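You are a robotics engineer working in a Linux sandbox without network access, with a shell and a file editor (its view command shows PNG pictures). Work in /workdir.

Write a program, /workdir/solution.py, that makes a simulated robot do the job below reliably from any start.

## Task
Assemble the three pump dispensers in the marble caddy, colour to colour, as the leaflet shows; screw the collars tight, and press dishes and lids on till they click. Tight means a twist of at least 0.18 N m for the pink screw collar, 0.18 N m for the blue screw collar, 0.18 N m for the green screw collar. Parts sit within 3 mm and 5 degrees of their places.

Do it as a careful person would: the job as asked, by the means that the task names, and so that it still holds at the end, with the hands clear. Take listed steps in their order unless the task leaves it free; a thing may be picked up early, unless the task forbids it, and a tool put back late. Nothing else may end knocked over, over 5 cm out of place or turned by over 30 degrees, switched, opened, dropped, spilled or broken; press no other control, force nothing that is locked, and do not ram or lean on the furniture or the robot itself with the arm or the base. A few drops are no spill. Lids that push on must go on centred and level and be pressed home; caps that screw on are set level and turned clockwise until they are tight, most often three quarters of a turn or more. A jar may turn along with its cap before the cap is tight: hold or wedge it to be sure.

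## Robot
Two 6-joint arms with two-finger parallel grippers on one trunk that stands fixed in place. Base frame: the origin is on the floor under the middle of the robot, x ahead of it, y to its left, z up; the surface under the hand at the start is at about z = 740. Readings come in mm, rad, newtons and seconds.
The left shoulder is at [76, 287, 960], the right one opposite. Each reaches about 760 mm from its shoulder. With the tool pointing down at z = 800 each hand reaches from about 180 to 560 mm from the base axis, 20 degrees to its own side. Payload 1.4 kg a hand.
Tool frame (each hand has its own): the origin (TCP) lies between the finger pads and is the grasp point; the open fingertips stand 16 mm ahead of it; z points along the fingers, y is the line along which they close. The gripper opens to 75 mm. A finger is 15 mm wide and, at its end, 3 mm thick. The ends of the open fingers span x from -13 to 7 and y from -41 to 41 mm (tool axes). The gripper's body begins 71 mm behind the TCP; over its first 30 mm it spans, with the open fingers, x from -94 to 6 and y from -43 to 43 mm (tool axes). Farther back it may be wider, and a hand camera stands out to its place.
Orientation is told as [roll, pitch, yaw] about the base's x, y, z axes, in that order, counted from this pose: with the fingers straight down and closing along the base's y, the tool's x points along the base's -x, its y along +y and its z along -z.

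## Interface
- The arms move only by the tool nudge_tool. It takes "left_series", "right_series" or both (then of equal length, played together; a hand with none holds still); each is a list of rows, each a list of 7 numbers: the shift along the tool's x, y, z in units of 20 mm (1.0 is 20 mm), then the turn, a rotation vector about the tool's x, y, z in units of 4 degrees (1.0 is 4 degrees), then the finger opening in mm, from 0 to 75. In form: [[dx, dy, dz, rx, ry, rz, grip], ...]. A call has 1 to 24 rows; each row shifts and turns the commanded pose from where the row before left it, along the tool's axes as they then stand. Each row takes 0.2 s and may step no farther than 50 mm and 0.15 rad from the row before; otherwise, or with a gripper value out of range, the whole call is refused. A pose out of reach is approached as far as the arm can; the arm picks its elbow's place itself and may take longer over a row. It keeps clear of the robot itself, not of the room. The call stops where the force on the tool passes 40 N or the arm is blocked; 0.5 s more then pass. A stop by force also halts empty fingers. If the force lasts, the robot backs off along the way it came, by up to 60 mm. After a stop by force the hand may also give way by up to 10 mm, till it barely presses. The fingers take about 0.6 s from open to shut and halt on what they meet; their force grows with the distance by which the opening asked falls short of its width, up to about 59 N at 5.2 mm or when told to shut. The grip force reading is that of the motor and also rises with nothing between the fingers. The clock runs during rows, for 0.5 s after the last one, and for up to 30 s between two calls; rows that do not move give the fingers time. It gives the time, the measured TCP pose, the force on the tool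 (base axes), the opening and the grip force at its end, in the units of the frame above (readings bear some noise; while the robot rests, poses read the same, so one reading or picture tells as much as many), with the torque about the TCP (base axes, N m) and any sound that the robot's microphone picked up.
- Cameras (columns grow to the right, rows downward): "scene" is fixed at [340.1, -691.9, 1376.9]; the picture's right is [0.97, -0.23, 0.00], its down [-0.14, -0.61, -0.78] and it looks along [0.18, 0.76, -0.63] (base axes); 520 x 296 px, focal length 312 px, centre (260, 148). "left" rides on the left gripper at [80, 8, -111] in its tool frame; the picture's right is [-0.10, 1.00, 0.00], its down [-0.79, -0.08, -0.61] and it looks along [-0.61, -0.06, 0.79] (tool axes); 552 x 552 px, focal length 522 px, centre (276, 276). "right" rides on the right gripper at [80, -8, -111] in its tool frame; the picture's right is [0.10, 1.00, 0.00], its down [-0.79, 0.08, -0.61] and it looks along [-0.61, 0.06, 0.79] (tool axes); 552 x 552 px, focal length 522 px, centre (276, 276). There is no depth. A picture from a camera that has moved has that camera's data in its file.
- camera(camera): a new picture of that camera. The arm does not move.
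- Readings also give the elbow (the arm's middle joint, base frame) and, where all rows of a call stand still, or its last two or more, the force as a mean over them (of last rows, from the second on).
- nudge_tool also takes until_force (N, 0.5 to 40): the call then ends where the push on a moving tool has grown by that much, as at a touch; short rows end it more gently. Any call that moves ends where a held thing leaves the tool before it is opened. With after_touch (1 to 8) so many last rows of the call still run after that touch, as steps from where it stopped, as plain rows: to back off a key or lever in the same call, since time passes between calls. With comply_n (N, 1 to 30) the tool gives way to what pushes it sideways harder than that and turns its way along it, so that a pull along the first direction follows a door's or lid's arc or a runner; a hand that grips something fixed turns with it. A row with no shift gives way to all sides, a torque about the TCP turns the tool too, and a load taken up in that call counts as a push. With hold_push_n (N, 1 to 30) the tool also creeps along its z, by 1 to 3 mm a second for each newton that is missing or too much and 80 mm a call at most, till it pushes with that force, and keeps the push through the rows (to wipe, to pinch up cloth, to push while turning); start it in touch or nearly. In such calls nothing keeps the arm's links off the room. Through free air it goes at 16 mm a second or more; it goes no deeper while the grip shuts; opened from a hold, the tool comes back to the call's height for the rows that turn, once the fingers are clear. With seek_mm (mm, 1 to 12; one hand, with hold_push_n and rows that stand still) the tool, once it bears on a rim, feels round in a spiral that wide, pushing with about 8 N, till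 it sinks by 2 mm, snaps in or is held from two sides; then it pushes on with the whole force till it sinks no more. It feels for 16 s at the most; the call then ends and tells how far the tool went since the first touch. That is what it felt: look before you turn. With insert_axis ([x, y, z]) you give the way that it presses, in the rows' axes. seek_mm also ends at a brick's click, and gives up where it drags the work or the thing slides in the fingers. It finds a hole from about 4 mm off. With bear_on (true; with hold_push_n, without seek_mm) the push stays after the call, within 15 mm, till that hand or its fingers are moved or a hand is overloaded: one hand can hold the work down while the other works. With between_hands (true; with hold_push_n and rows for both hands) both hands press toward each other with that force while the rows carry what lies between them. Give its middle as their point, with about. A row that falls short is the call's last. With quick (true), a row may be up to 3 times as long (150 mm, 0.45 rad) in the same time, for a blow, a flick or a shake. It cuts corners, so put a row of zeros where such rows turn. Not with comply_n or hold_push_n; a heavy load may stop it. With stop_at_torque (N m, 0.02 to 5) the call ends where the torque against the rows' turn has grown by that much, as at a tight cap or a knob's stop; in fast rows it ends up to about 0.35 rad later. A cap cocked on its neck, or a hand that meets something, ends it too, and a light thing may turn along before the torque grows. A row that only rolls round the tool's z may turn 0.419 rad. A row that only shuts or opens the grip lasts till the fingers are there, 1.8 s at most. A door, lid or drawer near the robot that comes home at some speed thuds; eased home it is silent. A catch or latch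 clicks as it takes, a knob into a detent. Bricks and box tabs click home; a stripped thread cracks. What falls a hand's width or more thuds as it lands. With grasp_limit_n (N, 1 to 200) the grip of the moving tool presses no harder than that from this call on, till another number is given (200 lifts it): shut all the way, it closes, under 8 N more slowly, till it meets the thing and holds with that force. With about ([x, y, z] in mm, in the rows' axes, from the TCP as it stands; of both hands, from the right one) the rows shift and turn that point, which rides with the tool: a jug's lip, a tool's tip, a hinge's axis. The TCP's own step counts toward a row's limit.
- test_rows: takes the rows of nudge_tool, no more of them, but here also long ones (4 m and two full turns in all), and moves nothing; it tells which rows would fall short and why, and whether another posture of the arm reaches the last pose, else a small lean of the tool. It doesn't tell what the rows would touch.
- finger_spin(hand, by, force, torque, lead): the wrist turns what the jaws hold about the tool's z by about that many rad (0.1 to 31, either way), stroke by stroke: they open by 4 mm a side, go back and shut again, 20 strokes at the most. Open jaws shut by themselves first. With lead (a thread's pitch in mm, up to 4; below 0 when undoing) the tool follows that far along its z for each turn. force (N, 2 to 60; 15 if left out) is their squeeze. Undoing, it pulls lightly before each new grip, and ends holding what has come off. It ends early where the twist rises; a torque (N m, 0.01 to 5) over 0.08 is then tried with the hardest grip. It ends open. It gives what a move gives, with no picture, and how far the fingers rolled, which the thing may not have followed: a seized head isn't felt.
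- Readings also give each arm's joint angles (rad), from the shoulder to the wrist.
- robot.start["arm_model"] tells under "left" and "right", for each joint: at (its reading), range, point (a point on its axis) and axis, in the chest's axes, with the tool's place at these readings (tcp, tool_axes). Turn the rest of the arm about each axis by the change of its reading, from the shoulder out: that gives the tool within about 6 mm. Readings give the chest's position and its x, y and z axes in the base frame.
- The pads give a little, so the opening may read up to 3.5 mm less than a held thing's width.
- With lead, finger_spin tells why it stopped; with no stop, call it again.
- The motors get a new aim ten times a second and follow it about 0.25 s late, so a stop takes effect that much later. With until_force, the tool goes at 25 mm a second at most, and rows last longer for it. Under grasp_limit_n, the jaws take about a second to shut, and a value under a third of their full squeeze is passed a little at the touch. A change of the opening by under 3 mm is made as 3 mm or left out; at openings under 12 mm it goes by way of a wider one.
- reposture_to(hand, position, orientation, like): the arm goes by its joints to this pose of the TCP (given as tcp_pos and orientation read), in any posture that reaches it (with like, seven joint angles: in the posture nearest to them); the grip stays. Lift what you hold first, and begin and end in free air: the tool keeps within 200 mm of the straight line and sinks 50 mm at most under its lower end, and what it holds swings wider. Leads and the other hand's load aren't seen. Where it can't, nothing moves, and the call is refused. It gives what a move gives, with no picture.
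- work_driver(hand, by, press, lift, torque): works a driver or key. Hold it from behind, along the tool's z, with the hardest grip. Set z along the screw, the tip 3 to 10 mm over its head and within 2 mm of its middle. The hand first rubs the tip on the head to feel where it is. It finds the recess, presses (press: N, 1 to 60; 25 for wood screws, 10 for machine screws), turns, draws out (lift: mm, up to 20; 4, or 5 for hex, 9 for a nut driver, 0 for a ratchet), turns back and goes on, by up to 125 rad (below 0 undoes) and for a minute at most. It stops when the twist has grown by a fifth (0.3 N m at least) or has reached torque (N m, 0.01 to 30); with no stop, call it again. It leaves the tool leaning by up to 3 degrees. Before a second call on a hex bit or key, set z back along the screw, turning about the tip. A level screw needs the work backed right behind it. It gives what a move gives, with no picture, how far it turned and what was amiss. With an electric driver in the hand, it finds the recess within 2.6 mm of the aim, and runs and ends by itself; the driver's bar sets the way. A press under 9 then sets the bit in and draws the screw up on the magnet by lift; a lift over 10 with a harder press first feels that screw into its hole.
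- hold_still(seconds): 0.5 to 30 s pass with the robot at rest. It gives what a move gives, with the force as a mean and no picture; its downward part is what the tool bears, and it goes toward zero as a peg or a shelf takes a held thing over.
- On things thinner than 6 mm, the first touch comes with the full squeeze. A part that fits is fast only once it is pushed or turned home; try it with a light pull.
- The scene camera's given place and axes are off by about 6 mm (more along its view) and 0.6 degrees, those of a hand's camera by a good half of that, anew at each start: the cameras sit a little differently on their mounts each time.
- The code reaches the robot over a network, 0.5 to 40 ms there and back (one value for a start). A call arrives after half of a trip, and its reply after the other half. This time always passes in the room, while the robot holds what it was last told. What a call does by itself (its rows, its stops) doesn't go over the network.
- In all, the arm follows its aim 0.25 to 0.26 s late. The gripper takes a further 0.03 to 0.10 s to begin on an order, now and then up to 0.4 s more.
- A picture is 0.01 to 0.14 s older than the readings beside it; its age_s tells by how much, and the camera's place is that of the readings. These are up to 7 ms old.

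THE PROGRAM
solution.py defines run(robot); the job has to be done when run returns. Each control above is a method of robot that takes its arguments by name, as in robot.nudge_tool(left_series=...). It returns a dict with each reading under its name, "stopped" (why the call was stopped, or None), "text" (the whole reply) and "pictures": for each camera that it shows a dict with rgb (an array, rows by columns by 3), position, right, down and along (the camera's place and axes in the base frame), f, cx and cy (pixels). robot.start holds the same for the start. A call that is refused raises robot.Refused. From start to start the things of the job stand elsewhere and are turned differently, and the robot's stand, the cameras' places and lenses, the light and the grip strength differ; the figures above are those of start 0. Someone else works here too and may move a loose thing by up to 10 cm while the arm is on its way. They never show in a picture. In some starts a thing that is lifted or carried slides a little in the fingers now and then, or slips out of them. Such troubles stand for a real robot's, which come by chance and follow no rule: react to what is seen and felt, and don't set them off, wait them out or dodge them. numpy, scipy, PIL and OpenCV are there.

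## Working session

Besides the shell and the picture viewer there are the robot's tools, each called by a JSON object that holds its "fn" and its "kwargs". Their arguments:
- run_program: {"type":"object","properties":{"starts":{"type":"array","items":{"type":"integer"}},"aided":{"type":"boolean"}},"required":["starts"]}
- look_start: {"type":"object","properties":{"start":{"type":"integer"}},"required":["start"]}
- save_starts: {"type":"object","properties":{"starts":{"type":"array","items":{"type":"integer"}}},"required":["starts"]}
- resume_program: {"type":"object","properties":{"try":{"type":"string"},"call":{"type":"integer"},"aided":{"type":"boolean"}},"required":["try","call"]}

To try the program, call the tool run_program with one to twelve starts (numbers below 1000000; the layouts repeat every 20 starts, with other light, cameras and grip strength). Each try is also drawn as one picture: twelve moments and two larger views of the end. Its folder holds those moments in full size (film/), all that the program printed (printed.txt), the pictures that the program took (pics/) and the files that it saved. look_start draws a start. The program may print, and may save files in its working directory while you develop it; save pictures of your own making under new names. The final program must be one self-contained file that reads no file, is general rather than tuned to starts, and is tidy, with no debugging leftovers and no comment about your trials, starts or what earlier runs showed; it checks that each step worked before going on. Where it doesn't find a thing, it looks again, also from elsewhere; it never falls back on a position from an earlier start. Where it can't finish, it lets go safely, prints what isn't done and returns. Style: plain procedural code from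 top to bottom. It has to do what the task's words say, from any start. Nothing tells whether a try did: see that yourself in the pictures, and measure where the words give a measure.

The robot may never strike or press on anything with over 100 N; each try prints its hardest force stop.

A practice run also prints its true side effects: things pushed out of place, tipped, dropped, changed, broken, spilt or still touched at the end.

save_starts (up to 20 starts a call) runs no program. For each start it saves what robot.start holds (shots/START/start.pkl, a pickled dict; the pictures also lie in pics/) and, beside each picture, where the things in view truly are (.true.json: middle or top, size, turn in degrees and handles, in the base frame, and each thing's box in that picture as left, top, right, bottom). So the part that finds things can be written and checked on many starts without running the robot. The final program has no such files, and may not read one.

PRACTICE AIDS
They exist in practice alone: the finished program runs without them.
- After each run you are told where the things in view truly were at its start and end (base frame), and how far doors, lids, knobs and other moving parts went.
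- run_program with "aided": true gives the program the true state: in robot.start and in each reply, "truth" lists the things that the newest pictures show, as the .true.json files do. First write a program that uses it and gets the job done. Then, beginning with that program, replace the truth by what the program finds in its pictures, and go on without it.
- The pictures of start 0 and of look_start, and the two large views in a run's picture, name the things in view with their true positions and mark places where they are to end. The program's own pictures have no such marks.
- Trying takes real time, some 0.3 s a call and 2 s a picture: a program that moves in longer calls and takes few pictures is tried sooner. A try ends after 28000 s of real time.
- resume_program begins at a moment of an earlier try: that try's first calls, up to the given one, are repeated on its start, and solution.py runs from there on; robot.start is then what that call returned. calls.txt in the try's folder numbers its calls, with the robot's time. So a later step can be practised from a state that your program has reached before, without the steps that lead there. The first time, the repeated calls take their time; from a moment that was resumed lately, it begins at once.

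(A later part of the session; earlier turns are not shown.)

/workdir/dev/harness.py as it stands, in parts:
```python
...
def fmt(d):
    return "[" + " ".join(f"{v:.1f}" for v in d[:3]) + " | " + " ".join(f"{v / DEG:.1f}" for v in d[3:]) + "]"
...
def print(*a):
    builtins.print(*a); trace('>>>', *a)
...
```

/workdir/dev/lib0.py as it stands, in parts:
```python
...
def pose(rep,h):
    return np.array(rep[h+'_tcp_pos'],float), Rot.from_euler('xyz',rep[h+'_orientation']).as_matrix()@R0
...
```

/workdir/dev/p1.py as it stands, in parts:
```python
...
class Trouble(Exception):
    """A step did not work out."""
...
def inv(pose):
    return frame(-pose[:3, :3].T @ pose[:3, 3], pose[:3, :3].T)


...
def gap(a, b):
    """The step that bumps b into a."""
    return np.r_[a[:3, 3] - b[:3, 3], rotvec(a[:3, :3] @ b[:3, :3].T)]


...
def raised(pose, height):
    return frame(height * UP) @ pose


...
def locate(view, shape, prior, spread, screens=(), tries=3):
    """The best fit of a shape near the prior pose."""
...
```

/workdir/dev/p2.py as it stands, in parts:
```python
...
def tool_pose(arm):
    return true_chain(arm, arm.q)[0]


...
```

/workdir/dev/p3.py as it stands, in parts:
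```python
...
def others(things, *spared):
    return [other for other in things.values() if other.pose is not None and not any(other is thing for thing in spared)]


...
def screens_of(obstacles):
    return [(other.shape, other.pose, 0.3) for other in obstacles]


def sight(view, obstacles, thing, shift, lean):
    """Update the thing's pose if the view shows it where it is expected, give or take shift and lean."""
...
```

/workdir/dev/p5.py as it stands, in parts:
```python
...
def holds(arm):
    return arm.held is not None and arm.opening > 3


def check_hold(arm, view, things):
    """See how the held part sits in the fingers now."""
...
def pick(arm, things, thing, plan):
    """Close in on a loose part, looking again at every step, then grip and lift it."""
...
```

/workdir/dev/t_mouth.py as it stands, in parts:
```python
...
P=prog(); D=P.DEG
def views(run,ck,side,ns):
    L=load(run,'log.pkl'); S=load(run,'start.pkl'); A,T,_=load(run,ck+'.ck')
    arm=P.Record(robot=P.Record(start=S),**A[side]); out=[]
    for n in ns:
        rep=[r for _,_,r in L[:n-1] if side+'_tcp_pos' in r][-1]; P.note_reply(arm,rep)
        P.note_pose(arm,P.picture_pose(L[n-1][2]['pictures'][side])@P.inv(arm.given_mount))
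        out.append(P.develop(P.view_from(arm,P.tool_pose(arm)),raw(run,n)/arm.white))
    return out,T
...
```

```bash
cd /workdir; cat dev/p4.py dev/p5.py
```

```text
# ---------------------------------------------------------------- planning
# A grasp's tilt is the angle of the fingers against the part's axis, and its yaw is the hand's heading.
# To reach a part that lies on its side, the hand may also roll about that axis.

FITTING_TILTS = np.arange(15, 56, 5) * DEG
RELAY_TILTS = np.arange(-75, 236, 5) * DEG
ROLLS = np.array([0, -12, 12, -24, 24]) * DEG


def grasp_pose(thing, pose, tilt, yaw, roll=0.0):
    """The tool pose that holds the part at pose, with the fingertips above its lowest point."""
    part = PARTS[thing.kind]
    axes = rot(pose[:3, 2] * roll) @ hand_axes(tilt - pitch_of(pose, yaw), yaw)
    tool = frame(carry(pose, part.grip * UP) - axes @ PINCH, axes)
    tips = [(x, y, 15.7) for x in (6, -5.3) for y in (-part.width / 2 - 12, part.width / 2 + 12)]
    return raised(tool, max(0, lowest(thing.shape, pose) + 2 - carry(tool, tips)[:, 2].min()))


def placing_tool(arm, place, yaw):
    """The tool pose, heading about along yaw, that puts the held part at a place."""
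    wanted, given = rot(UP * yaw)[:, 1] @ place[:3, :3], arm.hold[1, :3]
    turn = np.arctan2(wanted[1], wanted[0]) - np.arctan2(given[1], given[0])
    turn = turn if arm.held.shape.round else turn - wrapped(turn, np.pi / 2)
    return place @ upright(0, 0, 0, turn) @ inv(arm.hold)


def room_of(obstacles, points):
    """How far, at least, each point is from the obstacles and the leaflet."""
    least = FAR_X - points[:, 0]
    for other in obstacles:
        local = carry(inv(other.pose), points)
        for planes in other.shape.solids:
            least = np.minimum(least, (local @ planes[:, :3].T + planes[:, 3]).max(1))
    return least


def stance_cost(arm, things, thing, pose, tools):
    """How cramped and stretched the arm is holding the part at pose, and how much of the part its camera misses."""
    base = base_of(things, thing) if distance(pose, seat_of(things, thing)) < 25 else None
    obstacles, hand = others(things, thing, base), hand_points(PARTS[thing.kind].width + 12)
    axis, bottom = carry(pose, np.linspace(0.3, 1, 5)[:, None] * thing.shape.height * UP), lowest(thing.shape, pose)
    screens, cost = [(other.shape, other.pose, 8.0) for other in obstacles], 0.0
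    floor = np.where(hand[:, 2] > -20, TABLE_Z - 10, BOARD_Z - 3)       # the fingertips are kept up by grasp_pose
    for tool in tools:
        points = carry(tool, hand[:, :3])
        room = (np.minimum(room_of(obstacles, points), points[:, 2] - floor) - hand[:, 3]).min()
        if room < 3:
            return np.inf
        cost = max(cost, 20 / min(room, 15) + 4 * screened(Record(pose=tool @ arm.mount, screens=[]), axis, screens).mean())
    spare = 1.0
    for tool in [raised(tools[0], max(safe_height(things, thing) - bottom, 45) + 5)] + tools:
        q = posture(arm, tool)
        if q is None or leeway(arm, q) < 0.07:
            return np.inf
        spare = min(spare, leeway(arm, q))
    return cost + 0.4 / spare + RANDOM.uniform(0, 0.7 * thing.failures)


def lying(pose):
    return np.sin(lean_of(pose)) > 0.35


def headings(arm, thing, pose):
    """The tool yaws at which the part at pose can be held."""
    middle = bearing(arm, pose[:3, 3])
    if lying(pose):
        return middle + wrapped(np.arctan2(pose[1, 2], pose[0, 2]) - middle + np.array([0, np.pi]))
    if thing.shape.round:
        return middle + np.arange(-90, 91, 15) * DEG
    return middle + wrapped(yaw_of(pose) - middle, np.pi / 2) + np.array([-90, 0, 90]) * DEG


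def stances(arm, things, thing, pose, tilt, swing=0.0, rolls=(0.0,)):
    """The cost, yaw and roll of each way to hold the part at pose with this tilt and to swing about that yaw."""
    options = []
    for yaw in headings(arm, thing, pose):
        slant = wrapped(tilt - pitch_of(pose, yaw))
        for roll in rolls if -46 * DEG < slant < 70 * DEG else ():
            tools = [grasp_pose(thing, pose, tilt, yaw + turn, roll) for turn in ((0, -swing, swing) if swing else (0,))]
            awkward = 2 * abs(slant - 15 * DEG) + abs(yaw - bearing(arm, pose[:3, 3])) + 12 * abs(roll)
            options.append((stance_cost(arm, things, thing, pose, tools) + awkward, yaw, roll))
    return [option for option in options if option[0] < np.inf]


def turning_cost(thing, turn):
    """Bottles are to keep their fronts toward the robot."""
    return 0 if thing.shape.round else 3 * abs(turn)


def plan_grasp(arm, things, thing, start, end, swing, tilts):
    """The best grasp for taking the part from start to end, or with no start for working on it at end; or None."""
    best = None
    for tilt in tilts:
        if best is not None and tilt > best.tilt + 17 * DEG:
            break
        placings, pickings = stances(arm, things, thing, end, tilt, swing), [(0, 0, 0)]
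        if placings and start is not None:
            pickings = stances(arm, things, thing, start, tilt, rolls=ROLLS if lying(start) else (0.0,))
        for (place_cost, place_yaw, _), (pick_cost, pick_yaw, roll) in product(placings, pickings):
            cost = pick_cost + place_cost + turning_cost(thing, place_yaw - pick_yaw)
            if best is None or cost < best.cost:
                best = Record(side=arm.side, cost=cost, tilt=tilt, roll=roll, swing=swing, pick_yaw=pick_yaw, place_yaw=place_yaw)
    return best


def best_plan(arms, things, thing, start, end, swing=0.0, tilts=FITTING_TILTS):
    """The best grasp of either arm, the one that last dealt with the part being preferred; or None."""
    plans = filter(None, (plan_grasp(arm, things, thing, start, end, swing, tilts) for arm in arms.values()))
    return min(plans, key=lambda plan: plan.cost + 6 * (plan.side != thing.side), default=None)


def free_places(things, thing, pitch):
    """The poses in which the part can be laid on the table before the caddy, pitched over by so much."""
    points = np.array([(x, y, TABLE_Z) for x in (370, 335) for y in (0, 60, -60, 120)])
    points = points[room_of(others(things, thing), points + 15 * UP) > thing.shape.height / 2 + 35]
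    yaws = np.array([0, 45, -45, 90, -90, 135, -135, 180]) * DEG if np.sin(pitch) > 0.1 else (0.0,)
    return [frame(point) @ resting(thing.shape, pitch, yaw) for point in points for yaw in yaws]


def plan_relay(arms, things, thing):
    """A free place on the table and a plan for laying the part there: such that it can then be fitted, or else as it lies."""
    lies = np.array(PARTS[thing.kind].lies) * DEG
    now = lies[np.abs(lies - lean_of(thing.pose)).argmin()]
    pitches = [now] if thing.kind == "core" else [pitch for pitch in (0, np.pi / 2) if now - pitch < 2]
    for fitting, pitch in [(True, pitch) for pitch in pitches] + [(False, now)]:
        for place in free_places(things, thing, pitch):
            plan = best_plan(arms, things, thing, thing.pose, place, tilts=RELAY_TILTS)
            if plan and (not fitting or best_plan(arms, things, thing, place, seat_of(things, thing))):
                return place, plan
    raise Trouble(f"there is no way to take the {thing.name} to its place")


def placing_yaw(arm, things, place):
    """The best yaw for putting the part, as it is held now, at a place; or None."""
    thing = arm.held
    cost, yaw = min((stance_cost(arm, things, thing, place, [placing_tool(arm, place, yaw)])
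                     + abs(yaw - bearing(arm, place[:3, 3])) + turning_cost(thing, yaw - thing.origin_yaw), yaw)
                    for yaw in headings(arm, thing, place))
    return yaw if cost < np.inf else None


def vantage(arm, things, tool):
    """A pose at a safe height near the tool pose from which the camera sees the base past the held part."""
    base, options = base_of(things, arm.held), []
    tool = cleared(arm, things, tool @ frame(axes=rot((0, max(0, 140 * DEG - lean_of(tool)), 0))))      # look down enough
    screens = screens_of(others(things, base, arm.held))
    for back in range(0, 201, 40):
        for side in range(-80, 81, 40):
            pose = frame(rot(UP * yaw_of(tool)) @ (-back, side, 0)) @ tool
            seen = outline(view_from(arm, pose), base.shape, base.pose, screens + [(arm.held.shape, pose @ arm.hold, 3)])
            options.append((min(seen[3].sum(), 140) - 0.2 * np.hypot(back, side), pose))
    poses = [pose for _, pose in sorted(options, key=lambda option: -option[0])]
    return next((pose for pose in poses if route(arm, things, pose)), tool)


# ---------------------------------------------------------------- handling

GRIP_FORCE = 40
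TWIST = 0.25                        # N m at which a collar counts as tight


def set_grip(arm, opening):
    arm.grip = float(opening)
    if send(arm, [[0, 0, 0, 0, 0, 0, arm.grip]] * 3, grasp_limit_n=GRIP_FORCE):
        arm.aim = arm.q


def grip(arm, thing):
    arm.heard, thing.handled = "", True
    set_grip(arm, 0)
    if not -5 < arm.opening - PARTS[thing.kind].width < 3:
        set_grip(arm, PARTS[thing.kind].width + 16)
        raise Trouble(f"the fingers missed the {thing.name}")
    arm.held, arm.hold = thing, inv(tool_pose(arm)) @ thing.pose


def let_go(arm):
    set_grip(arm, PARTS[arm.held.kind].width + 13)
    arm.held = None


def holds(arm):
    return arm.held is not None and arm.opening > 3


def check_hold(arm, view, things):
    """See how the held part sits in the fingers now."""
    thing, tool, obstacles = arm.held, tool_pose(arm), others(things, arm.held)
    thing.pose = tool @ arm.hold
    if not holds(arm) or not (sight(view, obstacles, thing, 2, 0.03) or sight(view, obstacles, thing, 6, 0.15)):
        raise Trouble(f"the {thing.name} is not in the fingers as it should be")
    arm.hold = inv(tool) @ thing.pose


def pick(arm, things, thing, plan):
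    """Close in on a loose part, looking again at every step, then grip and lift it."""
    arm.grip = min(PARTS[thing.kind].width + 22, 75)
    travel(arm, things, raised(grasp_pose(thing, thing.pose, plan.tilt, plan.pick_yaw, plan.roll), 50))
    for height, lift in ((20, 0), (0, 0), (0, 12), (0, 12), (0, 12)):
        view, thing.pose = look(arm), standing(thing.pose)
        lean = 0.08 if lean_of(thing.pose) > 0.1 else 0.01
        if not (sight(view, others(things, thing), thing, 6 if height else 2, lean) and has_tint(view, things, thing)):
            raise Trouble(f"the {thing.name} is not where it was")
        yaw = min(headings(arm, thing, thing.pose), key=lambda heading: abs(heading - plan.pick_yaw))
        goal = grasp_pose(thing, thing.pose, plan.tilt, yaw, plan.roll)
        if distance(goal, tool_pose(arm)) < 2.2:
            break
        move(arm, *[raised(goal, level) for level in (lift, height) if level >= height], step=5)
    if offset_of(things, thing)[0] > 30:
        thing.origin, thing.origin_yaw = standing(thing.pose), yaw
    grip(arm, thing)
    check_hold(arm, look(arm), things)
    move(arm, raised(tool_pose(arm), 45), step=6)
    check_hold(arm, look(arm), things)


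def descend(arm, goal, push):
    """Lower the tool to the goal and press there for a moment."""
    path = checked(arm, joint_path(arm, arm.q, [goal], 3.5))
    ramp = list(np.linspace(0, push, int(push // 2.5) + 2)[1:]) if push else []
    pushes = [0] * (len(path) - 1) + ramp + ramp[::-1] + [0, 0]
    follow(arm, path + path[-1:] * (len(pushes) - len(path)), pushes)


def put_down(arm, things, place, yaw):
    """Set the held part down at a free place and draw the hand away."""
    goal = placing_tool(arm, place, yaw)
    travel(arm, things, raised(goal, 60))
    for _ in range(6):
        move(arm, raised(goal, 60), raised(goal, 42), step=5)
        descend(arm, goal, 3)
        if distance(goal, tool_pose(arm)) < 10:
            break
    arm.held.pose = standing(tool_pose(arm) @ arm.hold)
    let_go(arm)
    rise(arm, things)


def put_aside(arm, things):
    """Put the held part back where it came from, or else on any free place that the hand reaches."""
    thing = arm.held
    for place in [thing.origin] + [free for pitch in PARTS[thing.kind].lies for free in free_places(things, thing, pitch * DEG)]:
        yaw = placing_yaw(arm, things, place)
        if yaw is not None:
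            put_down(arm, things, place, yaw)
            return
    raise Trouble(f"there is no place to put the {thing.name} down")


def measure(arm, things, lean=0.02):
    """Look at the held part and its base; how far the part is from its seat."""
    view, thing, stand = look(arm), arm.held, stand_of(things)
    check_hold(arm, view, things)
    in_view = outline(view, stand.shape, stand.pose, screens_of([thing]))[3].sum() > 40
    if not sight_base(view, things, thing, lean) and in_view and not thing.seated:
        raise Trouble(f"the caddy is not under the {thing.name}")
    return offset_of(things, thing)


def bring(arm, things):
    """Carry the held part over its base, which is first looked at from a safe height; the yaw for setting it on."""
    thing, base, part = arm.held, base_of(things, arm.held), PARTS[arm.held.kind]
    for _ in range(3):
        yaw = placing_yaw(arm, things, seat_of(things, thing))
        if yaw is None:
            put_aside(arm, things)
            raise Trouble(f"the {thing.name} needs another grasp")
        travel(arm, things, vantage(arm, things, placing_tool(arm, seat_of(things, thing), yaw)))
        view, expected = look(arm), base.pose
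        check_hold(arm, view, things)
        if sight_base(view, things, thing) and has_tint(view, things, base):
            travel(arm, things, raised(placing_tool(arm, seat_of(things, thing), yaw), part.meets - part.home + 26))
            return yaw
        base.pose = expected
        find_caddy(arm, things)
    raise Trouble(f"the {base.name} can't be made out")


def lower(arm, things, yaw, height, push=0.0, shift=(0, 0)):
    """Lower the held part to a height over its seat, shifted sideways."""
    descend(arm, frame((*shift, height)) @ placing_tool(arm, seat_of(things, arm.held), yaw), push)


def work_in(arm, things, yaw, back):
    """Lower the lined-up part to rest, sliding it toward the middle where it catches on an edge; whether it got there.

    A touch drives the hand forward, so it aims back by so much."""
    thing, part = arm.held, PARTS[arm.held.kind]
    over, rest = part.meets - part.home, part.rests - part.home
    level, push, shift = rest, 3, -back * np.array([np.cos(yaw), np.sin(yaw)])
    if over - rest > 25:
        lower(arm, things, yaw, over - 12, 0, 2 * shift)
        if measure(arm, things)[1] > over - 4:
            return False
    thing.seated = True
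    for _ in range(4):
        lower(arm, things, yaw, level, push, shift)
        aside, height, _ = measure(arm, things)
        if height < rest + 1.8:
            return True
        if aside > 1.0:
            level, push = max(height - 2, rest), 3
            shift = 0.7 * shift + (seat_of(things, thing) - thing.pose)[:2, 3] * min(1.5, 3 / aside)
        else:
            level, push, shift = rest, 6, np.zeros(2)
    thing.seated = thing.kind == "collar" and height < rest + 4     # once on the thread, it would lift the bottle
    return thing.seated


def set_on(arm, things, yaw):
    """Bring the held part to rest on its base.  The joints stick, so it is lined up by repeating the same descent."""
    thing, part = arm.held, PARTS[arm.held.kind]
    slack, backs = part.slack, cycle((0.8, 1.6, 0.3))
    for _ in range(12):
        tool = raised(placing_tool(arm, seat_of(things, thing), yaw), part.meets - part.home)
        move(arm, raised(tool, 26), raised(tool, 7), step=4)
        if measure(arm, things, 0.005)[0] > slack:
            slack += 0.2
        elif work_in(arm, things, yaw, next(backs)):
            return
    raise Trouble(f"the {thing.name} does not go on")


def click_home(arm, things, yaw):
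    """Press the held dish or lid ever harder until it clicks."""
    for extra in (0, 4, 8):
        if "snap" not in arm.heard:
            lower(arm, things, yaw, 0, PARTS[arm.held.kind].push + extra)
    arm.held.fast = "snap" in arm.heard


def inspect(arm, things, thing):
    """Look at a part that stands free on its base; its height over its seat."""
    view, height = look(arm), offset_of(things, thing)[1]
    if not (sight_base(view, things, thing) and sight_seated(view, things, thing, height)):
        raise Trouble(f"the {thing.name} can't be seen on the {base_of(things, thing).name}")
    return offset_of(things, thing)[1]


def leave(arm, things, thing):
    """Let go of a seated part, see how it sits, and draw the hand up."""
    if arm.held is not None:
        let_go(arm)
    move(arm, raised(tool_pose(arm), 22), step=6)
    height = inspect(arm, things, thing)
    if thing.kind in ("bottle", "core"):
        thing.fast = thing.seated and height < 2
    rise(arm, things)


def gripping_pose(things, thing, tilt, yaw):
    """The tool pose for gripping a seated part, which may stand higher than home."""
    return grasp_pose(thing, raised(seat_of(things, thing), offset_of(things, thing)[1]), tilt, yaw)


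def reach_for(arm, things, thing, tilt, yaw):
    """Bring the open fingers down round a seated part."""
    arm.grip = PARTS[thing.kind].width + 13
    travel(arm, things, raised(gripping_pose(things, thing, tilt, yaw), 45))
    for height in (18, 0):
        inspect(arm, things, thing)
        move(arm, raised(gripping_pose(things, thing, tilt, yaw), height), step=5)


def stroke(arm, things, collar, tilt, yaws, push, twist):
    """Grip the collar at the first yaw and turn it through the others; whether it resisted with the twist."""
    move(arm, gripping_pose(things, collar, tilt, yaws[0]))
    inspect(arm, things, collar)
    if distance(gripping_pose(things, collar, tilt, yaws[0]), tool_pose(arm)) > 3:
        move(arm, gripping_pose(things, collar, tilt, yaws[0]), step=4)
    grip(arm, collar)
    path = checked(arm, joint_path(arm, arm.q, [gripping_pose(things, collar, tilt, yaw) for yaw in yaws[1:]]))
    stop = follow(arm, path + path[-1:], [push] * (len(path) - 1) + [0, 0], stop_at_torque=twist)
    if stop:
        follow(arm, [arm.q] * 2)
    let_go(arm)
    return "torque" in str(stop)


def screw(arm, things, collar, plan):
    """Turn the collar clockwise till it resists the twist again and again down on the bottle; undo it if it jams higher up."""
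    yaws = plan.place_yaw + np.linspace(plan.swing, -plan.swing, round(2 * plan.swing / (3.4 * DEG)) + 1)
    turned = resisted = 0
    while not collar.fast and resisted < 4 and turned * 2 * plan.swing < 1400 * DEG:
        if stroke(arm, things, collar, plan.tilt, yaws, PARTS["collar"].push, TWIST):
            resisted += 1
        else:
            turned, resisted = turned + 1, 0
        collar.fast = resisted >= 2 and offset_of(things, collar)[1] < 0.6 * resisted
    jammed = resisted == 4 and not collar.fast
    for _ in range(turned + 3 if jammed else 0):
        stroke(arm, things, collar, plan.tilt, yaws[::-1], 0, 2 * TWIST)
    move(arm, gripping_pose(things, collar, plan.tilt, plan.place_yaw))
    leave(arm, things, collar)
```

```bash
cd /workdir; cat dev/p6.py; cat dev/harness.py; cat dev/x12.py; cat dev/rep.sh dev/res.sh; ls dev; ls runs
```

```text
# ---------------------------------------------------------------- the job

def arm_for(arms, things, thing, plan):
    """The arm that carries out the plan, with the other one out of its way."""
    thing.side = plan.side
    park(arms["left" if plan.side == "right" else "right"], things)
    return arms[plan.side]


def fetch(arms, things, thing):
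    """Pick the part up with a grasp that also serves at its seat.  Where there is none, it is moved on the table first."""
    for _ in range(4):
        plan = best_plan(arms, things, thing, thing.pose, seat_of(things, thing))
        if plan:
            pick(arm_for(arms, things, thing, plan), things, thing, plan)
            return
        place, plan = plan_relay(arms, things, thing)
        arm = arm_for(arms, things, thing, plan)
        pick(arm, things, thing, plan)
        put_down(arm, things, place, plan.place_yaw)
    raise Trouble(f"there is no way to hold the {thing.name}")


def seat(arms, things, thing):
    """Take the part from where it is and set it on its base; a dish or a lid is pressed on."""
    if arms[thing.side].held is None:
        fetch(arms, things, thing)
    arm = arms[thing.side]
    yaw = bring(arm, things)
    set_on(arm, things, yaw)
    if thing.kind in ("dish", "lid"):
        click_home(arm, things, yaw)
    leave(arm, things, thing)


def fasten(arms, things, thing):
    """Screw down or press home a part that rests on its base."""
    swings = (30 * DEG, 15 * DEG) if thing.kind == "collar" else (0.0,)
    plan = next(filter(None, (best_plan(arms, things, thing, None, seat_of(things, thing), swing) for swing in swings)), None)
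    if plan is None:
        raise Trouble(f"the {thing.name} is out of reach")
    arm = arm_for(arms, things, thing, plan)
    reach_for(arm, things, thing, plan.tilt, plan.place_yaw)
    if thing.kind == "collar":
        screw(arm, things, thing, plan)
        return
    grip(arm, thing)
    measure(arm, things)
    if thing.kind in ("dish", "lid"):
        click_home(arm, things, plan.place_yaw)
    else:
        lower(arm, things, plan.place_yaw, 0, PARTS[thing.kind].push)
    leave(arm, things, thing)


def empty_hand(arm, things, keep=False):
    """Let go of a part that is seated or lost; put any other down unless it is to be kept."""
    if arm.held is not None:
        arm.held.pose = tool_pose(arm) @ arm.hold
        if arm.held.seated or not holds(arm):
            let_go(arm)
        elif not keep:
            put_aside(arm, things)


def recover(arm, things, thing):
    """After a failed attempt: draw back, and find the part again unless it is still well in the hand."""
    empty_hand(arm, things, keep=thing.failures % 3 > 0)
    rise(arm, things)
    if arm.held is None:
        find_part(arm, things, thing)
    if thing.pose is None:
        raise Trouble(f"the {thing.name} can't be found")


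def fit(arms, things, thing):
    """Fit one part, starting over a few times where a step fails."""
    for _ in range(5):
        try:
            if thing.failures or thing.pose is None:
                recover(arms[thing.side], things, thing)
            if not thing.seated:
                seat(arms, things, thing)
            if thing.seated and not thing.fast:
                fasten(arms, things, thing)
            if not thing.fast:
                raise Trouble(f"the {thing.name} is not home")
        except Trouble as trouble:
            print(trouble)
            thing.failures += 1
            continue
        thing.fitted = True
        if thing.kind != "bottle":
            bottle = base_of(things, thing)
            bottle.shape, thing.pose = joined(bottle.shape, thing.shape, home_of(thing)), None
        return
    empty_hand(arms[thing.side], things)


def prepare(arms, things):
    """Calibrate each arm and find the parts on its side."""
    for arm in arms.values():
        park(arm, things)
    for arm in arms.values():
        calibrate(arm, things)
        parts = [thing for thing in things.values() if thing.kind in KINDS and thing.side == arm.side]
        survey(arm, things, (440, arm.sign * 270), parts)
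        park(arm, things)


def assemble(arms, things):
    """Go through the leaflet's steps, each from the far well on; a part that gave trouble gets a second turn."""
    for before, kind in zip((None,) + KINDS, KINDS):
        for colour in 2 * (COLOURS[::-1] if kind in KINDS[:2] else COLOURS):
            if not things[kind, colour].fitted and (before is None or things[before, colour].fitted):
                fit(arms, things, things[kind, colour])


def run(robot):
    arms, things = {side: make_arm(robot, side) for side in ("right", "left")}, make_things()
    try:
        prepare(arms, things)
        assemble(arms, things)
    except Trouble as trouble:
        print(trouble)
    for arm in arms.values():
        try:
            empty_hand(arm, things)
            park(arm, things)
        except Trouble as trouble:
            print(trouble)
    missing = [thing.name for thing in things.values() if thing.kind in KINDS and not thing.fitted]
    print("Not fitted: " + ", ".join(missing) if missing else "All three dispensers are assembled.")


# ---------------------------------------------------------------- dev harness
import pickle, time, sys, traceback, builtins
np.set_printoptions(precision=2, suppress=True, linewidth=170)
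LOG, TRUTH = [], {}
DEV = Record(view=None, rgb=None, marks=[], n=0, arms=None, things=None, depth=0, file=open('trace.txt', 'w'), quiet=False)
def fmt(d):
    return "[" + " ".join(f"{v:.1f}" for v in d[:3]) + " | " + " ".join(f"{v / DEG:.1f}" for v in d[3:]) + "]"
def trace(*a):
    builtins.print(*a, file=DEV.file, flush=True)
def print(*a):
    builtins.print(*a); trace('>>>', *a)
class Spy:
    def __init__(s, robot):
        s.robot, s.start, s.Refused, s.n = robot, robot.start, robot.Refused, 0
    def __getattr__(s, name):
        def call(**kw):
            rep = getattr(s.robot, name)(**kw)
            s.n += 1; rep['n'] = s.n
            for t in rep.get('truth') or []:
                TRUTH[t['name']] = t
            if rep.get('stopped') or rep.get('heard'):
                trace(f"  !{s.n}", rep.get('stopped'), rep.get('heard'))
            lean_rep = dict(rep)
            if rep.get('pictures'):
                lean_rep['pictures'] = {k: {**p, 'rgb': None} for k, p in rep['pictures'].items()}
                DEV.rgb_new = list(rep['pictures'].values())[0]['rgb']
                cv2.imwrite(f"raw{s.n:04d}.png", DEV.rgb_new[:, :, ::-1], [cv2.IMWRITE_PNG_COMPRESSION, 1])
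            LOG.append((name, kw, lean_rep))
            return rep
        return call
_locate, _look, _sight, _measure, _inspect, _fit, _spot, _best_plan, _grip, _calibrate, _run, _follow = locate, look, sight, measure, inspect, fit, spot, best_plan, grip, calibrate, run, follow
def flush():
    if DEV.view is not None and DEV.marks:
        im = cv2.resize(DEV.rgb, None, fx=2, fy=2, interpolation=cv2.INTER_CUBIC)
        for at, col in DEV.marks:
            for p in at:
                cv2.circle(im, tuple(np.round(((p + 0.5) * 2 - 0.5) * 8).astype(int)), 7, col, -1, cv2.LINE_AA, 3)
        cv2.imwrite(f"ov{DEV.n:04d}.jpg", im[:830][::-1, ::-1, ::-1], [cv2.IMWRITE_JPEG_QUALITY, 80])
    DEV.marks = []
def look(arm):
    flush()
    v = _look(arm)
    DEV.view, DEV.rgb, DEV.n = v, DEV.rgb_new, arm.robot.n
    trace(f" #{DEV.n} t={arm.reply['clock']:.0f} tool {tool_pose(arm)[:3, 3]} open {arm.opening}")
    return v
def locate(view, shape, prior, spread, screens=(), tries=3):
    f = DEV.last = _locate(view, shape, prior, spread, screens, tries)
    DEV.marks.append((outline(view, shape, f.pose, screens)[1], (255, 255, 0) if f.quality > 0.6 else (255, 0, 0)))
    return f
def sight(view, obstacles, thing, shift, lean):
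    prior = thing.pose; ok = _sight(view, obstacles, thing, shift, lean); f = DEV.last
    share = tint_share(view, thing.shape, f.pose, thing.tint, screens_of(obstacles))
    trace("    ", thing.name, 'ok' if ok else 'FAIL', f"q {f.quality:.2f} n {f.support:.0f} tint {share:.2f}", fmt(gap(f.pose, prior)))
    return ok
def spot(view, obstacles, thing, middle, reach, doubt=2.0):
    t = time.process_time(); f = _spot(view, obstacles, thing, middle, reach, doubt)
    trace("     spot", thing.name, f and (round(float(f.quality), 2), round(f.support), f.pose[:3, 3].round().tolist(), round(yaw_of(f.pose) / DEG)), f"{time.process_time() - t:.1f}s")
    return f
def truth(thing):
    for name, t in TRUTH.items():
        if thing.kind in name and (thing.kind == 'dish' or thing.colour in name) and 'board' not in name:
            return t['centre'], t['yaw'], t['tilt']
def off(things, thing):
    seat = seat_of(things, thing)
    return fmt(np.r_[thing.pose[:3, 3] - seat[:3, 3], np.cross(seat[:3, 2], thing.pose[:3, 2])[:2], 0 if thing.shape.round else (yaw_of(thing.pose) - yaw_of(seat) + np.pi / 4) % (np.pi / 2) - np.pi / 4])
def measure(arm, things, lean=0.02):
    r = _measure(arm, things, lean); trace('  OFF', off(things, arm.held), 'truth', truth(arm.held), truth(base_of(things, arm.held))); return r
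def inspect(arm, things, thing):
    r = _inspect(arm, things, thing); trace('  INSPECT', off(things, thing), 'truth', truth(thing), truth(base_of(things, thing))); return r
def best_plan(arms, things, thing, start, end, swing=0.0, tilts=FITTING_TILTS):
    t = time.process_time(); p = _best_plan(arms, things, thing, start, end, swing, tilts)
    if p or tilts is FITTING_TILTS: trace('PLAN', thing.name, p and {k: v if k == 'side' else round(float(v) / (1 if k == 'cost' else DEG), 1) for k, v in vars(p).items()}, f"{time.process_time() - t:.1f}s"); return p
def grip(arm, thing):
    before = inv(tool_pose(arm)) @ thing.pose
    try: _grip(arm, thing)
    finally: trace('  grip', arm.opening, arm.reply[arm.side + '_grip_force'], 'part in tool', carry(before, PARTS[thing.kind].grip * UP) - PINCH)
def follow(arm, path, push=0.0, **options):
    r = _follow(arm, path, push, **options)
    if np.max(push) > 0:
        trace(f'  push {np.max(push)} rows {len(path)} F', arm.reply[arm.side + '_wrist_force'], 'T', arm.reply[arm.side + '_ft_torque'], f"yaw {yaw_of(tool_pose(arm)) / DEG:.0f}")
    return r
def calibrate(arm, things):
    _calibrate(arm, things); trace('CALIBRATED', arm.side, fmt(gap(arm.mount, arm.given_mount)), arm.errors[:6] / DEG, arm.errors[12:15], arm.white, things['caddy'].pose[:3, 3], yaw_of(things['caddy'].pose) / DEG, truth(things['caddy']))
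def fit(arms, things, thing):
    if thing.fitted: return
    checkpoint(thing.kind + '_' + thing.colour, arms, things)
    return _fit(arms, things, thing)
def checkpoint(name, arms, things):
    n = arms['left'].robot.n
    pickle.dump(({s: {k: v for k, v in vars(a).items() if k != 'robot'} for s, a in arms.items()}, things, n), open(name + '.ck', 'wb')); trace('CHECKPOINT', name, n)
RESUME = None
def run(robot):
    global prepare
    robot = Spy(robot)
    if RESUME:
        A, T, robot.n = pickle.load(open('/workdir/runs/' + RESUME + '.ck', 'rb'))
        robot.start = {**robot.start, **pickle.load(open('/workdir/runs/' + RESUME.split('/')[0] + '/start.pkl', 'rb'))}
        def prepare(arms, things):
            things.update(T)
            for s in arms: vars(arms[s]).update(A[s])
    pickle.dump(dict(robot.start), open('start.pkl', 'wb'))
    pickle.dump({s: {k: robot.start['pictures'][s][k] for k in ('f', 'cx', 'cy')} for s in ('left', 'right')}, open('lens.pkl', 'wb'))
    try:
        _run(robot)
    except Exception:
        print(traceback.format_exc()[-900:])
    finally:
        flush(); pickle.dump(LOG, open('log.pkl', 'wb'))
        print('cpu', round(time.process_time()), 'calls', robot.n)


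# practice: let go of parts on purpose to exercise the recovery
DROPPED, _bring = set(), bring
DROP_KINDS = KINDS
def bring(arm, things):
    thing = arm.held
    if thing.name not in DROPPED and thing.kind in DROP_KINDS:
        DROPPED.add(thing.name)
        rng = np.random.default_rng(int(abs(thing.pose[0, 3]) * 100))
        here = tool_pose(arm); u = rng.choice([0, 0.2, 0.4, 0.6])
        if u:
            goal = cleared(arm, things, frame(here[:3, 3] + u * (seat_of(things, thing)[:3, 3] - here[:3, 3]) * (1, 1, 0), here[:3, :3]))
            path = route(arm, things, goal)
            if path: glide(arm, path)
        here = tool_pose(arm)
        turn = rng.uniform(-25, 25) * DEG
        path = joint_path(arm, arm.q, [raised(here, 10) @ frame(axes=rot((0, turn, 0)))])
        if path: glide(arm, path)
        set_grip(arm, arm.opening + 6); set_grip(arm, 75); set_grip(arm, 0)
        trace('DROP', thing.name, u, round(turn / DEG), tool_pose(arm)[:3, 3])
        raise Trouble(f'dropped {thing.name} u={u}')
    return _bring(arm, things)
_find_part = find_part
def find_part(arm, things, thing):
    t = time.process_time(); n = arm.robot.n
    _find_part(arm, things, thing)
    cands = [(t['centre'], t['yaw'], t['tilt']) for name, t in TRUTH.items() if thing.kind in name and (thing.kind == 'dish' or thing.colour in name) and 'board' not in name]
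    trace('FOUND', thing.name, None if thing.pose is None else (middle_of(thing.shape, thing.pose).round().tolist(), round(lean_of(thing.pose) / DEG), 'seated' * thing.seated), 'truth', cands, f'{time.process_time() - t:.0f}s {arm.robot.n - n} calls')

_fit2 = fit
def fit(arms, things, thing):
    if KINDS.index(thing.kind) > KINDS.index(DROP_KINDS[-1]): raise Trouble('enough')
    _fit2(arms, things, thing)
#!/bin/bash
# compact report of a drop test
for f in /workdir/runs/$1_start*/trace.txt; do echo "== $f"; grep -E "FOUND|>>>|^PLAN.*side" $f | sed -E "s/'(side|cost|tilt|roll|swing|pick_yaw|place_yaw)': //g; s/\.0//g" | grep -vE "PLAN.*" | cut -c1-${2:-130} | uniq -c; done
#!/bin/bash
# usage: res.sh RUN NAME  -> builds a dev solution that resumes at that checkpoint; prints the call number
cd /workdir; dev/build.sh harness.py; R=$1; echo "RESUME = '$R/$2'" >> solution.py; echo $R; grep "CHECKPOINT $2" runs/$R/trace.txt
build.sh
cal_caddy.py
cal_finger.py
cal_kin.py
cal_parts.py
geo.py
harness.py
kin.py
lib0.py
mont.py
off.py
old
ov.py
p1.py
p2.py
p3.py
p4.py
p5.py
p6.py
rep.sh
res.sh
show_parts.py
st.py
t_fall.py
t_mouth.py
t_plan.py
t_q.py
t_vis.py
x1.py
x10.py
x11.py
x12.py
x2.py
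x3.py
x4.py
x5.py
x6.py
x7.py
x8.py
x9.py
002_start9
003_start0
004_start3
005_start6
006_start0
007_start1
008_start1
008_start2
009_start0
010_start0
011_start0
012_start0
013_start0
014_start0
015_start0
016_start0
017_start0
018_start0
019_start0
020_start1
020_start12
020_start2
020_start6
021_start1
022_start1
023_start1
023_start12
023_start2
023_start3
023_start4
023_start5
024_start10
024_start11
024_start13
024_start14
024_start15
024_start16
024_start17
024_start18
024_start6
024_start7
024_start8
024_start9
025_start3
026_start17
026_start3
026_start5
026_start9
027_start0
027_start1
027_start2
027_start4
028_start0
028_start1
028_start2
028_start4
028_start7
028_start8
```

```bash
cd /workdir; mkdir -p dev/old/v5; cp dev/p?.py dev/old/v5/; sed -n '/CHECKPOINT bottle_green/,/CHECKPOINT bottle_blue/p' runs/028_start4/trace.txt | cut -c1-170 | head -70
```

```text
CHECKPOINT bottle_green 48
PLAN green bottle {'side': 'left', 'cost': 6.9, 'tilt': 30.0, 'roll': 0.0, 'swing': 0.0, 'pick_yaw': -3.3, 'place_yaw': -0.2} 0.4s
 #50 t=107 tool [514.95 424.72 866.6 ] open 69.8
     green bottle ok q 0.64 n 83 tint 1.00 [-0.0 -0.1 1.0 | -0.0 -0.4 -0.3]
 #52 t=110 tool [510.58 425.18 830.41] open 69.8
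     green bottle ok q 0.77 n 155 tint 1.00 [-0.1 0.9 0.4 | 0.7 -0.4 0.2]
 #54 t=112 tool [510.16 425.61 810.75] open 69.8
     green bottle ok q 0.85 n 195 tint 1.00 [-0.4 -0.1 -0.1 | 0.6 -0.3 0.0]
  grip 47.6 33.4 part in tool [ 0.03 -0.25  0.73]
 #56 t=114 tool [510.33 425.3  809.77] open 47.6
     green bottle ok q 0.88 n 183 tint 1.00 [0.6 0.3 0.3 | 0.3 -0.2 0.2]
 #58 t=117 tool [506.93 424.39 843.46] open 47.2
     green bottle FAIL q 0.33 n 83 tint 0.00 [0.7 -0.5 5.3 | -0.1 -0.9 -1.0]
     green bottle FAIL q 0.42 n 90 tint 0.00 [9.7 -0.0 2.1 | -1.1 7.8 -2.7]
>>> the green bottle is not in the fingers as it should be
  !61 None thud
DROP green bottle 0.0 10 [508.25 425.26 932.84]
>>> dropped green bottle u=0.0
 #67 t=133 tool [395.1  427.02 946.79] open 60.8
 #69 t=143 tool [427.27 456.36 885.2 ] open 60.8
 #71 t=148 tool [429.86 407.08 882.46] open 60.8
 #73 t=152 tool [472.48 376.   886.92] open 60.8
FOUND green bottle ([483.0, 429.0, 791.0], 1, '') truth [([489.0, 430.0, 789.0], -91.0, 0)] 7s 8 calls
PLAN green bottle {'side': 'left', 'cost': 10.8, 'tilt': 30.0, 'roll': 0.0, 'swing': 0.0, 'pick_yaw': -1.0, 'place_yaw': -0.2} 0.4s
 #75 t=158 tool [479.5  429.27 862.49] open 69.8
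     green bottle ok q 0.71 n 87 tint 1.00 [0.0 0.7 -0.2 | 0.1 -0.4 -1.3]
 #77 t=160 tool [476.63 430.56 827.9 ] open 69.8
     green bottle ok q 0.77 n 135 tint 1.00 [-0.1 1.1 0.3 | 0.7 -0.4 1.7]
 #79 t=162 tool [476.49 431.07 809.93] open 69.8
     green bottle ok q 0.80 n 132 tint 1.00 [0.2 -0.0 0.2 | 0.8 -0.4 -0.1]
  grip 47.6 33.0 part in tool [-0.86 -0.14  0.24]
 #81 t=164 tool [477.13 430.62 809.77] open 47.6
     green bottle ok q 0.80 n 110 tint 1.00 [-0.2 -0.1 0.0 | -0.1 0.0 0.2]
 #83 t=167 tool [474.3  429.71 846.36] open 47.6
     green bottle ok q 0.85 n 173 tint 1.00 [-0.1 -0.8 0.0 | -0.6 0.0 -0.7]
 #85 t=173 tool [394.98  47.78 919.22] open 47.6
     green bottle ok q 0.81 n 175 tint 1.00 [0.4 -0.2 -4.5 | -0.2 -0.1 0.4]
     caddy ok q 1.00 n 134 tint 1.00 [0.7 -0.1 0.1 | -0.1 -0.0 -0.1]
 #88 t=180 tool [474.37 -30.58 837.68] open 47.6
     green bottle ok q 0.86 n 183 tint 1.00 [-0.1 0.1 0.0 | 0.1 0.0 0.1]
     caddy ok q 1.00 n 64 tint 0.50 [-0.9 -0.5 0.3 | -0.1 0.2 -0.1]
  OFF [1.7 0.7 25.1 | 0.3 -0.2 0.4] truth ([488.0, -27.0, 814.0], -90.0, 0) ([483.0, 40.0, 753.0], -90.0, 0)
 #90 t=183 tool [473.59 -30.23 837.97] open 47.6
     green bottle ok q 0.86 n 183 tint 1.00 [0.0 0.1 -0.0 | 0.1 0.0 0.1]
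     caddy ok q 1.00 n 65 tint 0.50 [-0.0 0.2 0.2 | -0.0 0.2 -0.0]
  OFF [1.2 0.8 25.3 | 0.1 -0.3 0.3] truth ([488.0, -27.0, 815.0], -90.0, 0) ([483.0, 40.0, 753.0], -90.0, 0)
  push 3.0 rows 14 F [1.6, -2.9, 2.3] T [0.07, 0.0, 0.04] yaw -1
 #92 t=186 tool [473.45 -30.49 812.54] open 47.6
     green bottle ok q 0.84 n 143 tint 1.00 [0.4 0.1 -0.0 | 0.1 -0.3 0.1]
     caddy ok q 1.00 n 114 tint 1.00 [0.7 0.2 -0.3 | -0.1 0.0 0.2]
  OFF [0.6 0.3 0.0 | 0.2 -0.3 -0.2] truth ([487.0, -28.0, 789.0], -91.0, 0) ([483.0, 40.0, 753.0], -90.0, 0)
 #95 t=190 tool [471.69 -29.94 826.26] open 61.6
     caddy ok q 0.97 n 79 tint 0.50 [-0.1 0.1 0.2 | -0.0 0.2 -0.1]
     green bottle ok q 0.79 n 150 tint 1.00 [0.7 0.5 -0.1 | 0.4 -0.6 0.0]
  INSPECT [0.7 0.5 -0.1 | 0.4 -0.6 0.0] truth ([487.0, -28.0, 789.0], -91.0, 0) ([483.0, 40.0, 753.0], -90.0, 0)
CHECKPOINT bottle_blue 96
```

```bash
cd /workdir; cat dev/off.py dev/t_mouth.py dev/t_plan.py dev/ov.py | head -150; cat py
```

```text
"""offline helpers: load program modules and logged runs"""
import pickle, glob, numpy as np, cv2, types, sys
def prog():
    m = types.ModuleType('prog'); sys.modules['prog'] = m
    exec(compile(''.join(open(f).read() for f in sorted(glob.glob('/workdir/dev/p[0-9].py'))), 'prog', 'exec'), m.__dict__)
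    return m
def raw(run, n): return cv2.imread(f'/workdir/runs/{run}/raw{n:04d}.png')[:, :, ::-1].copy()
def load(run, name): return pickle.load(open(f'/workdir/runs/{run}/{name}', 'rb'))
def fmt(d): return "[" + " ".join(f"{v:.1f}" for v in d[:3]) + " | " + " ".join(f"{np.degrees(v):.1f}" for v in d[3:]) + "]"
np.set_printoptions(precision=2, suppress=True, linewidth=170)
from off import *
P=prog(); D=P.DEG
def views(run,ck,side,ns):
    L=load(run,'log.pkl'); S=load(run,'start.pkl'); A,T,_=load(run,ck+'.ck')
    arm=P.Record(robot=P.Record(start=S),**A[side]); out=[]
    for n in ns:
        rep=[r for _,_,r in L[:n-1] if side+'_tcp_pos' in r][-1]; P.note_reply(arm,rep)
        P.note_pose(arm,P.picture_pose(L[n-1][2]['pictures'][side])@P.inv(arm.given_mount))
        out.append(P.develop(P.view_from(arm,P.tool_pose(arm)),raw(run,n)/arm.white))
    return out,T
def flipped(kind,mid): 
    s=P.SHAPES[kind]; return P.frame(np.add(mid,(0,0,s.height/2)),P.rot((0,np.pi,0)))
if __name__=='__main__':
    V,_=views('027_start2','collar_pink','right',[523,525,527,529,531,533])
    def collar(r,z): return P.lathe([(18.75, 0.2), (18.75, 13.3), (16.55, 13.3), (16.55, 18), (15.55, 19.85)], "co-oo",[(0, 1), (2, 3, 4)], [P.circle(12, 18, 2)], [P.mouth(6.95, 19.85, P.UP), P.mouth(r, z, -P.UP)])
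    for r in (15,15.2,15.4,15.6):
        print('collar',r,[round(float(P.locate(v,collar(r,.2),flipped('collar',(344,-179,759)),(3,3,3,.03,.03,.03)).quality),2) for v in V])
    V,_=views('027_start4','lid_blue','right',[746,748,750,752,754,756])
    def lid(r,z): return P.lathe([(19.05, 0.2), (19.05, 36), (18, 38.05)], "coo", [(0, 1, 2)], [P.circle(12, 36, 1)],[P.loop(P.circle(r,z),-P.UP,sunk=False)])
    up=P.upright(396,-149,750)
    print('up',[(round(float(f.quality),2),round(f.support)) for v in V for f in [P.locate(v,P.SHAPES['lid'],up,(3,3,3,.03,.03,.03))]])
    for r in (16.3,16.6,16.9):
        print('lid',r,[(round(float(f.quality),2),round(f.support)) for v in V for f in [P.locate(v,lid(r,.2),flipped('lid',(396,-149,769)),(3,3,3,.03,.03,.03))]])
from off import *
import json, time
P=prog(); D=P.DEG
def world(k, shift=(0,0,0)):
    S=pickle.load(open(f'/workdir/shots/{k}/start.pkl','rb'))
    arms={s:P.make_arm(P.Record(start=S),s) for s in ('right','left')}; things=P.make_things()
    T=json.load(open(f'/workdir/shots/{k}/pics/000_scene.true.json'))['things']; dishes=[]
    for t in T:
        pose=P.upright(*t['centre'][:2],t['foot_top_z'][0],t['yaw']*D); w=t['name'].split()
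        if 'caddy' in w: things['caddy'].pose=P.upright(483+shift[0],40+shift[1],740,(-90+shift[2])*D)
        elif 'dish' in w: dishes.append(pose)
        elif w[-1] in P.KINDS: things[w[-1],w[0]].pose=pose
    for c,p in zip(P.COLOURS,dishes): things['dish',c].pose=p
    u=-things['bottle','blue'].pose[:3,0]
    for kind,first,order in (('bottle','blue',('pink','green')),('core','pink',('green','blue'))):
        for i,c in enumerate(order): things[kind,c].pose=P.frame(u*75*(i+1))@things[kind,first].pose
    cores=np.array([things['core',c].pose[:2,3] for c in P.COLOURS]); al=np.linalg.svd(cores-cores.mean(0))[2][0]
    things['rail'].pose=P.upright(*cores.mean(0),748,np.arctan2(al[1],al[0]))
    return arms,things
def go(arm,things,goal,tag):
    r=P.route(arm,things,goal)
    if r is None: print('   NO ROUTE',tag); return
    lw=min(P.leeway(arm,q) for q in r[1:])
    if lw<0: print('   leeway',tag,round(lw,2))
    arm.q=r[-1]
def job(k,shift,verbose):
    arms,things=world(k,shift); out=[]
    rest=lambda a:P.frame((300,a.sign*330,985),P.hand_axes(15*D,0))
    for a in arms.values(): go(a,things,rest(a),'rest')
    for kind in P.KINDS:
        for c in P.COLOURS[::-1] if kind in P.KINDS[:2] else P.COLOURS:
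            t=things[kind,c]
            if t.pose is None: continue
            seat=P.seat_of(things,t); p=P.best_plan(arms,things,t,t.pose,seat); tag=''
            if p is None and kind!='core':
                try:
                    place,q=P.plan_relay(arms,things,t); t.pose=place; tag=f'RELAY{place[:2,3].astype(int).tolist()}'; p=P.best_plan(arms,things,t,t.pose,seat)
                except P.Trouble: pass
            if p is None: out.append(f'{t.name} NONE')
            else:
                if verbose or tag or p.tilt>45*D: out.append(f'{c[0]}{kind[:3]}{tag} {p.side[0]}{p.tilt/D:.0f},{p.pick_yaw/D:.0f},{p.place_yaw/D:.0f}({p.cost:.0f})')
                a=arms[p.side]; g=P.grasp_pose(t,t.pose,p.tilt,p.pick_yaw); go(a,things,P.raised(g,50),t.name+' pick')
                a.q=P.posture(a,P.raised(g,45)); a.held,a.hold,t.origin_yaw=t,P.inv(g)@t.pose,p.pick_yaw
                y=P.placing_yaw(a,things,seat)
                if y is None: print('  no yaw',t.name)
                else:
                    go(a,things,P.raised(P.placing_tool(a,seat,y),P.PARTS[kind].meets-P.PARTS[kind].home+26),t.name+' place')
                a.held=None
            t.pose=seat; t.fitted=True
            if kind=='collar':
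                p=P.best_plan(arms,things,t,None,seat,30*D) or P.best_plan(arms,things,t,None,seat,15*D)
                if p is None: out.append('screw NONE')
                elif verbose or p.swing<20*D: out.append(f'screw {p.side[0]}{p.tilt/D:.0f},{p.place_yaw/D:.0f}~{p.swing/D:.0f}({p.cost:.0f})')
            if kind!='bottle':
                b=P.base_of(things,t); b.shape,t.pose=P.joined(b.shape,t.shape,P.home_of(t)),None
    return out
if __name__=='__main__':
    if sys.argv[1]=='nom':
        for k in map(int,sys.argv[2:]):
            t=time.time(); print(k,' '.join(job(k,(0,0,0),True)),f'{time.time()-t:.0f}s',flush=True)
    else:
        for ang in map(int,sys.argv[2:]):
            sh=(100*np.cos(ang*D),100*np.sin(ang*D),0); t=time.time(); print(ang,' '.join(job(ang//15%20,sh,False)),f'{time.time()-t:.0f}s',flush=True)
import sys,glob; from mont import mont; from PIL import Image; import numpy as np
run=sorted(glob.glob('/workdir/runs/'+sys.argv[1]+'*'))[0]; ns=sys.argv[2].split(',')
def get(n):
    if n[0]=='r':
        return np.array(Image.fromarray(np.array(Image.open(f'{run}/raw{int(n[1:]):04d}.png'))[:415][::-1,::-1]).resize((1104,830),Image.BICUBIC))
    return np.array(Image.open(f'{run}/ov{int(n):04d}.jpg'))
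mont([get(n) for n in ns],cols=min(len(ns),2 if len(ns)<=4 else 3),rot=False,size=int(sys.argv[3]) if len(sys.argv)>3 else (640 if len(ns)<=4 else 480))
#!/bin/bash
PYTHONPATH=/workdir/dev:$PYTHONPATH exec python3 "$@"
```

```bash
cd /workdir; ./py - <<'E'
import re
p='dev/p5.py'; s=open(p).read()
old=s[s.index('def check_hold'):s.index('def pick(')]
new='''def check_hold(arm, view, things):
    """See how the held part sits in the fingers now; it may have slid down in them."""
    thing, tool = arm.held, tool_pose(arm)
    for slid, shift, lean in ((0, 2, 0.03), (0, 6, 0.15), (12, 6, 0.1), (24, 6, 0.1)):
        thing.pose = raised(tool @ arm.hold, -slid)
        if holds(arm) and sight(view, others(things, thing), thing, shift, lean):
            arm.hold = inv(tool) @ thing.pose
            return
    thing.pose = tool @ arm.hold
    raise Trouble(f"the {thing.name} is not in the fingers as it should be")


'''
open(p,'w').write(s.replace(old,new))
E
cat > /tmp/t1.py <<'E'
from t_mouth import *
V,T=views('028_start4','bottle_green','left',[54,56,58])
b=T['bottle','green']; print(b.pose[:3,3])
P.sight(V[0],P.others(T,b),b,6,0.01); P.sight(V[1],P.others(T,b),b,2,0.03)
hold=P.inv(V[1].pose)@b.pose
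for slid in (0,12,24,36):
  for k in range(3):
    pr=P.raised(V[2].pose@hold,-slid)
    f=P.locate(V[2],b.shape,pr,(6,6,6,.1,.1,.1),P.screens_of(P.others(T,b)))
    print(slid,round(f.quality,2),round(f.support),fmt(P.gap(f.pose,V[2].pose@hold)))
E
./py /tmp/t1.py
```

```text
[516.52 424.82 748.78]
0 0.83 155 [0.8 0.5 -18.4 | 0.5 -1.4 -0.2]
0 0.82 154 [1.0 -0.5 -18.4 | -0.2 -1.4 -1.1]
0 0.82 153 [1.0 -0.5 -18.4 | -0.2 -1.4 -1.1]
12 0.84 156 [0.8 0.5 -18.4 | 0.5 -1.4 -0.2]
12 0.83 155 [0.8 0.5 -18.4 | 0.5 -1.4 -0.2]
12 0.83 156 [0.8 0.5 -18.4 | 0.6 -1.3 -0.2]
24 0.84 157 [0.8 0.5 -18.4 | 0.6 -1.4 -0.2]
24 0.84 157 [0.8 0.5 -18.4 | 0.6 -1.3 -0.2]
24 0.83 156 [0.8 0.5 -18.4 | 0.6 -1.3 -0.2]
36 0.84 157 [0.8 0.5 -18.4 | 0.6 -1.3 -0.2]
36 0.84 157 [0.8 0.5 -18.4 | 0.6 -1.3 -0.2]
36 0.83 155 [0.8 0.5 -18.4 | 0.5 -1.3 -0.2]
```

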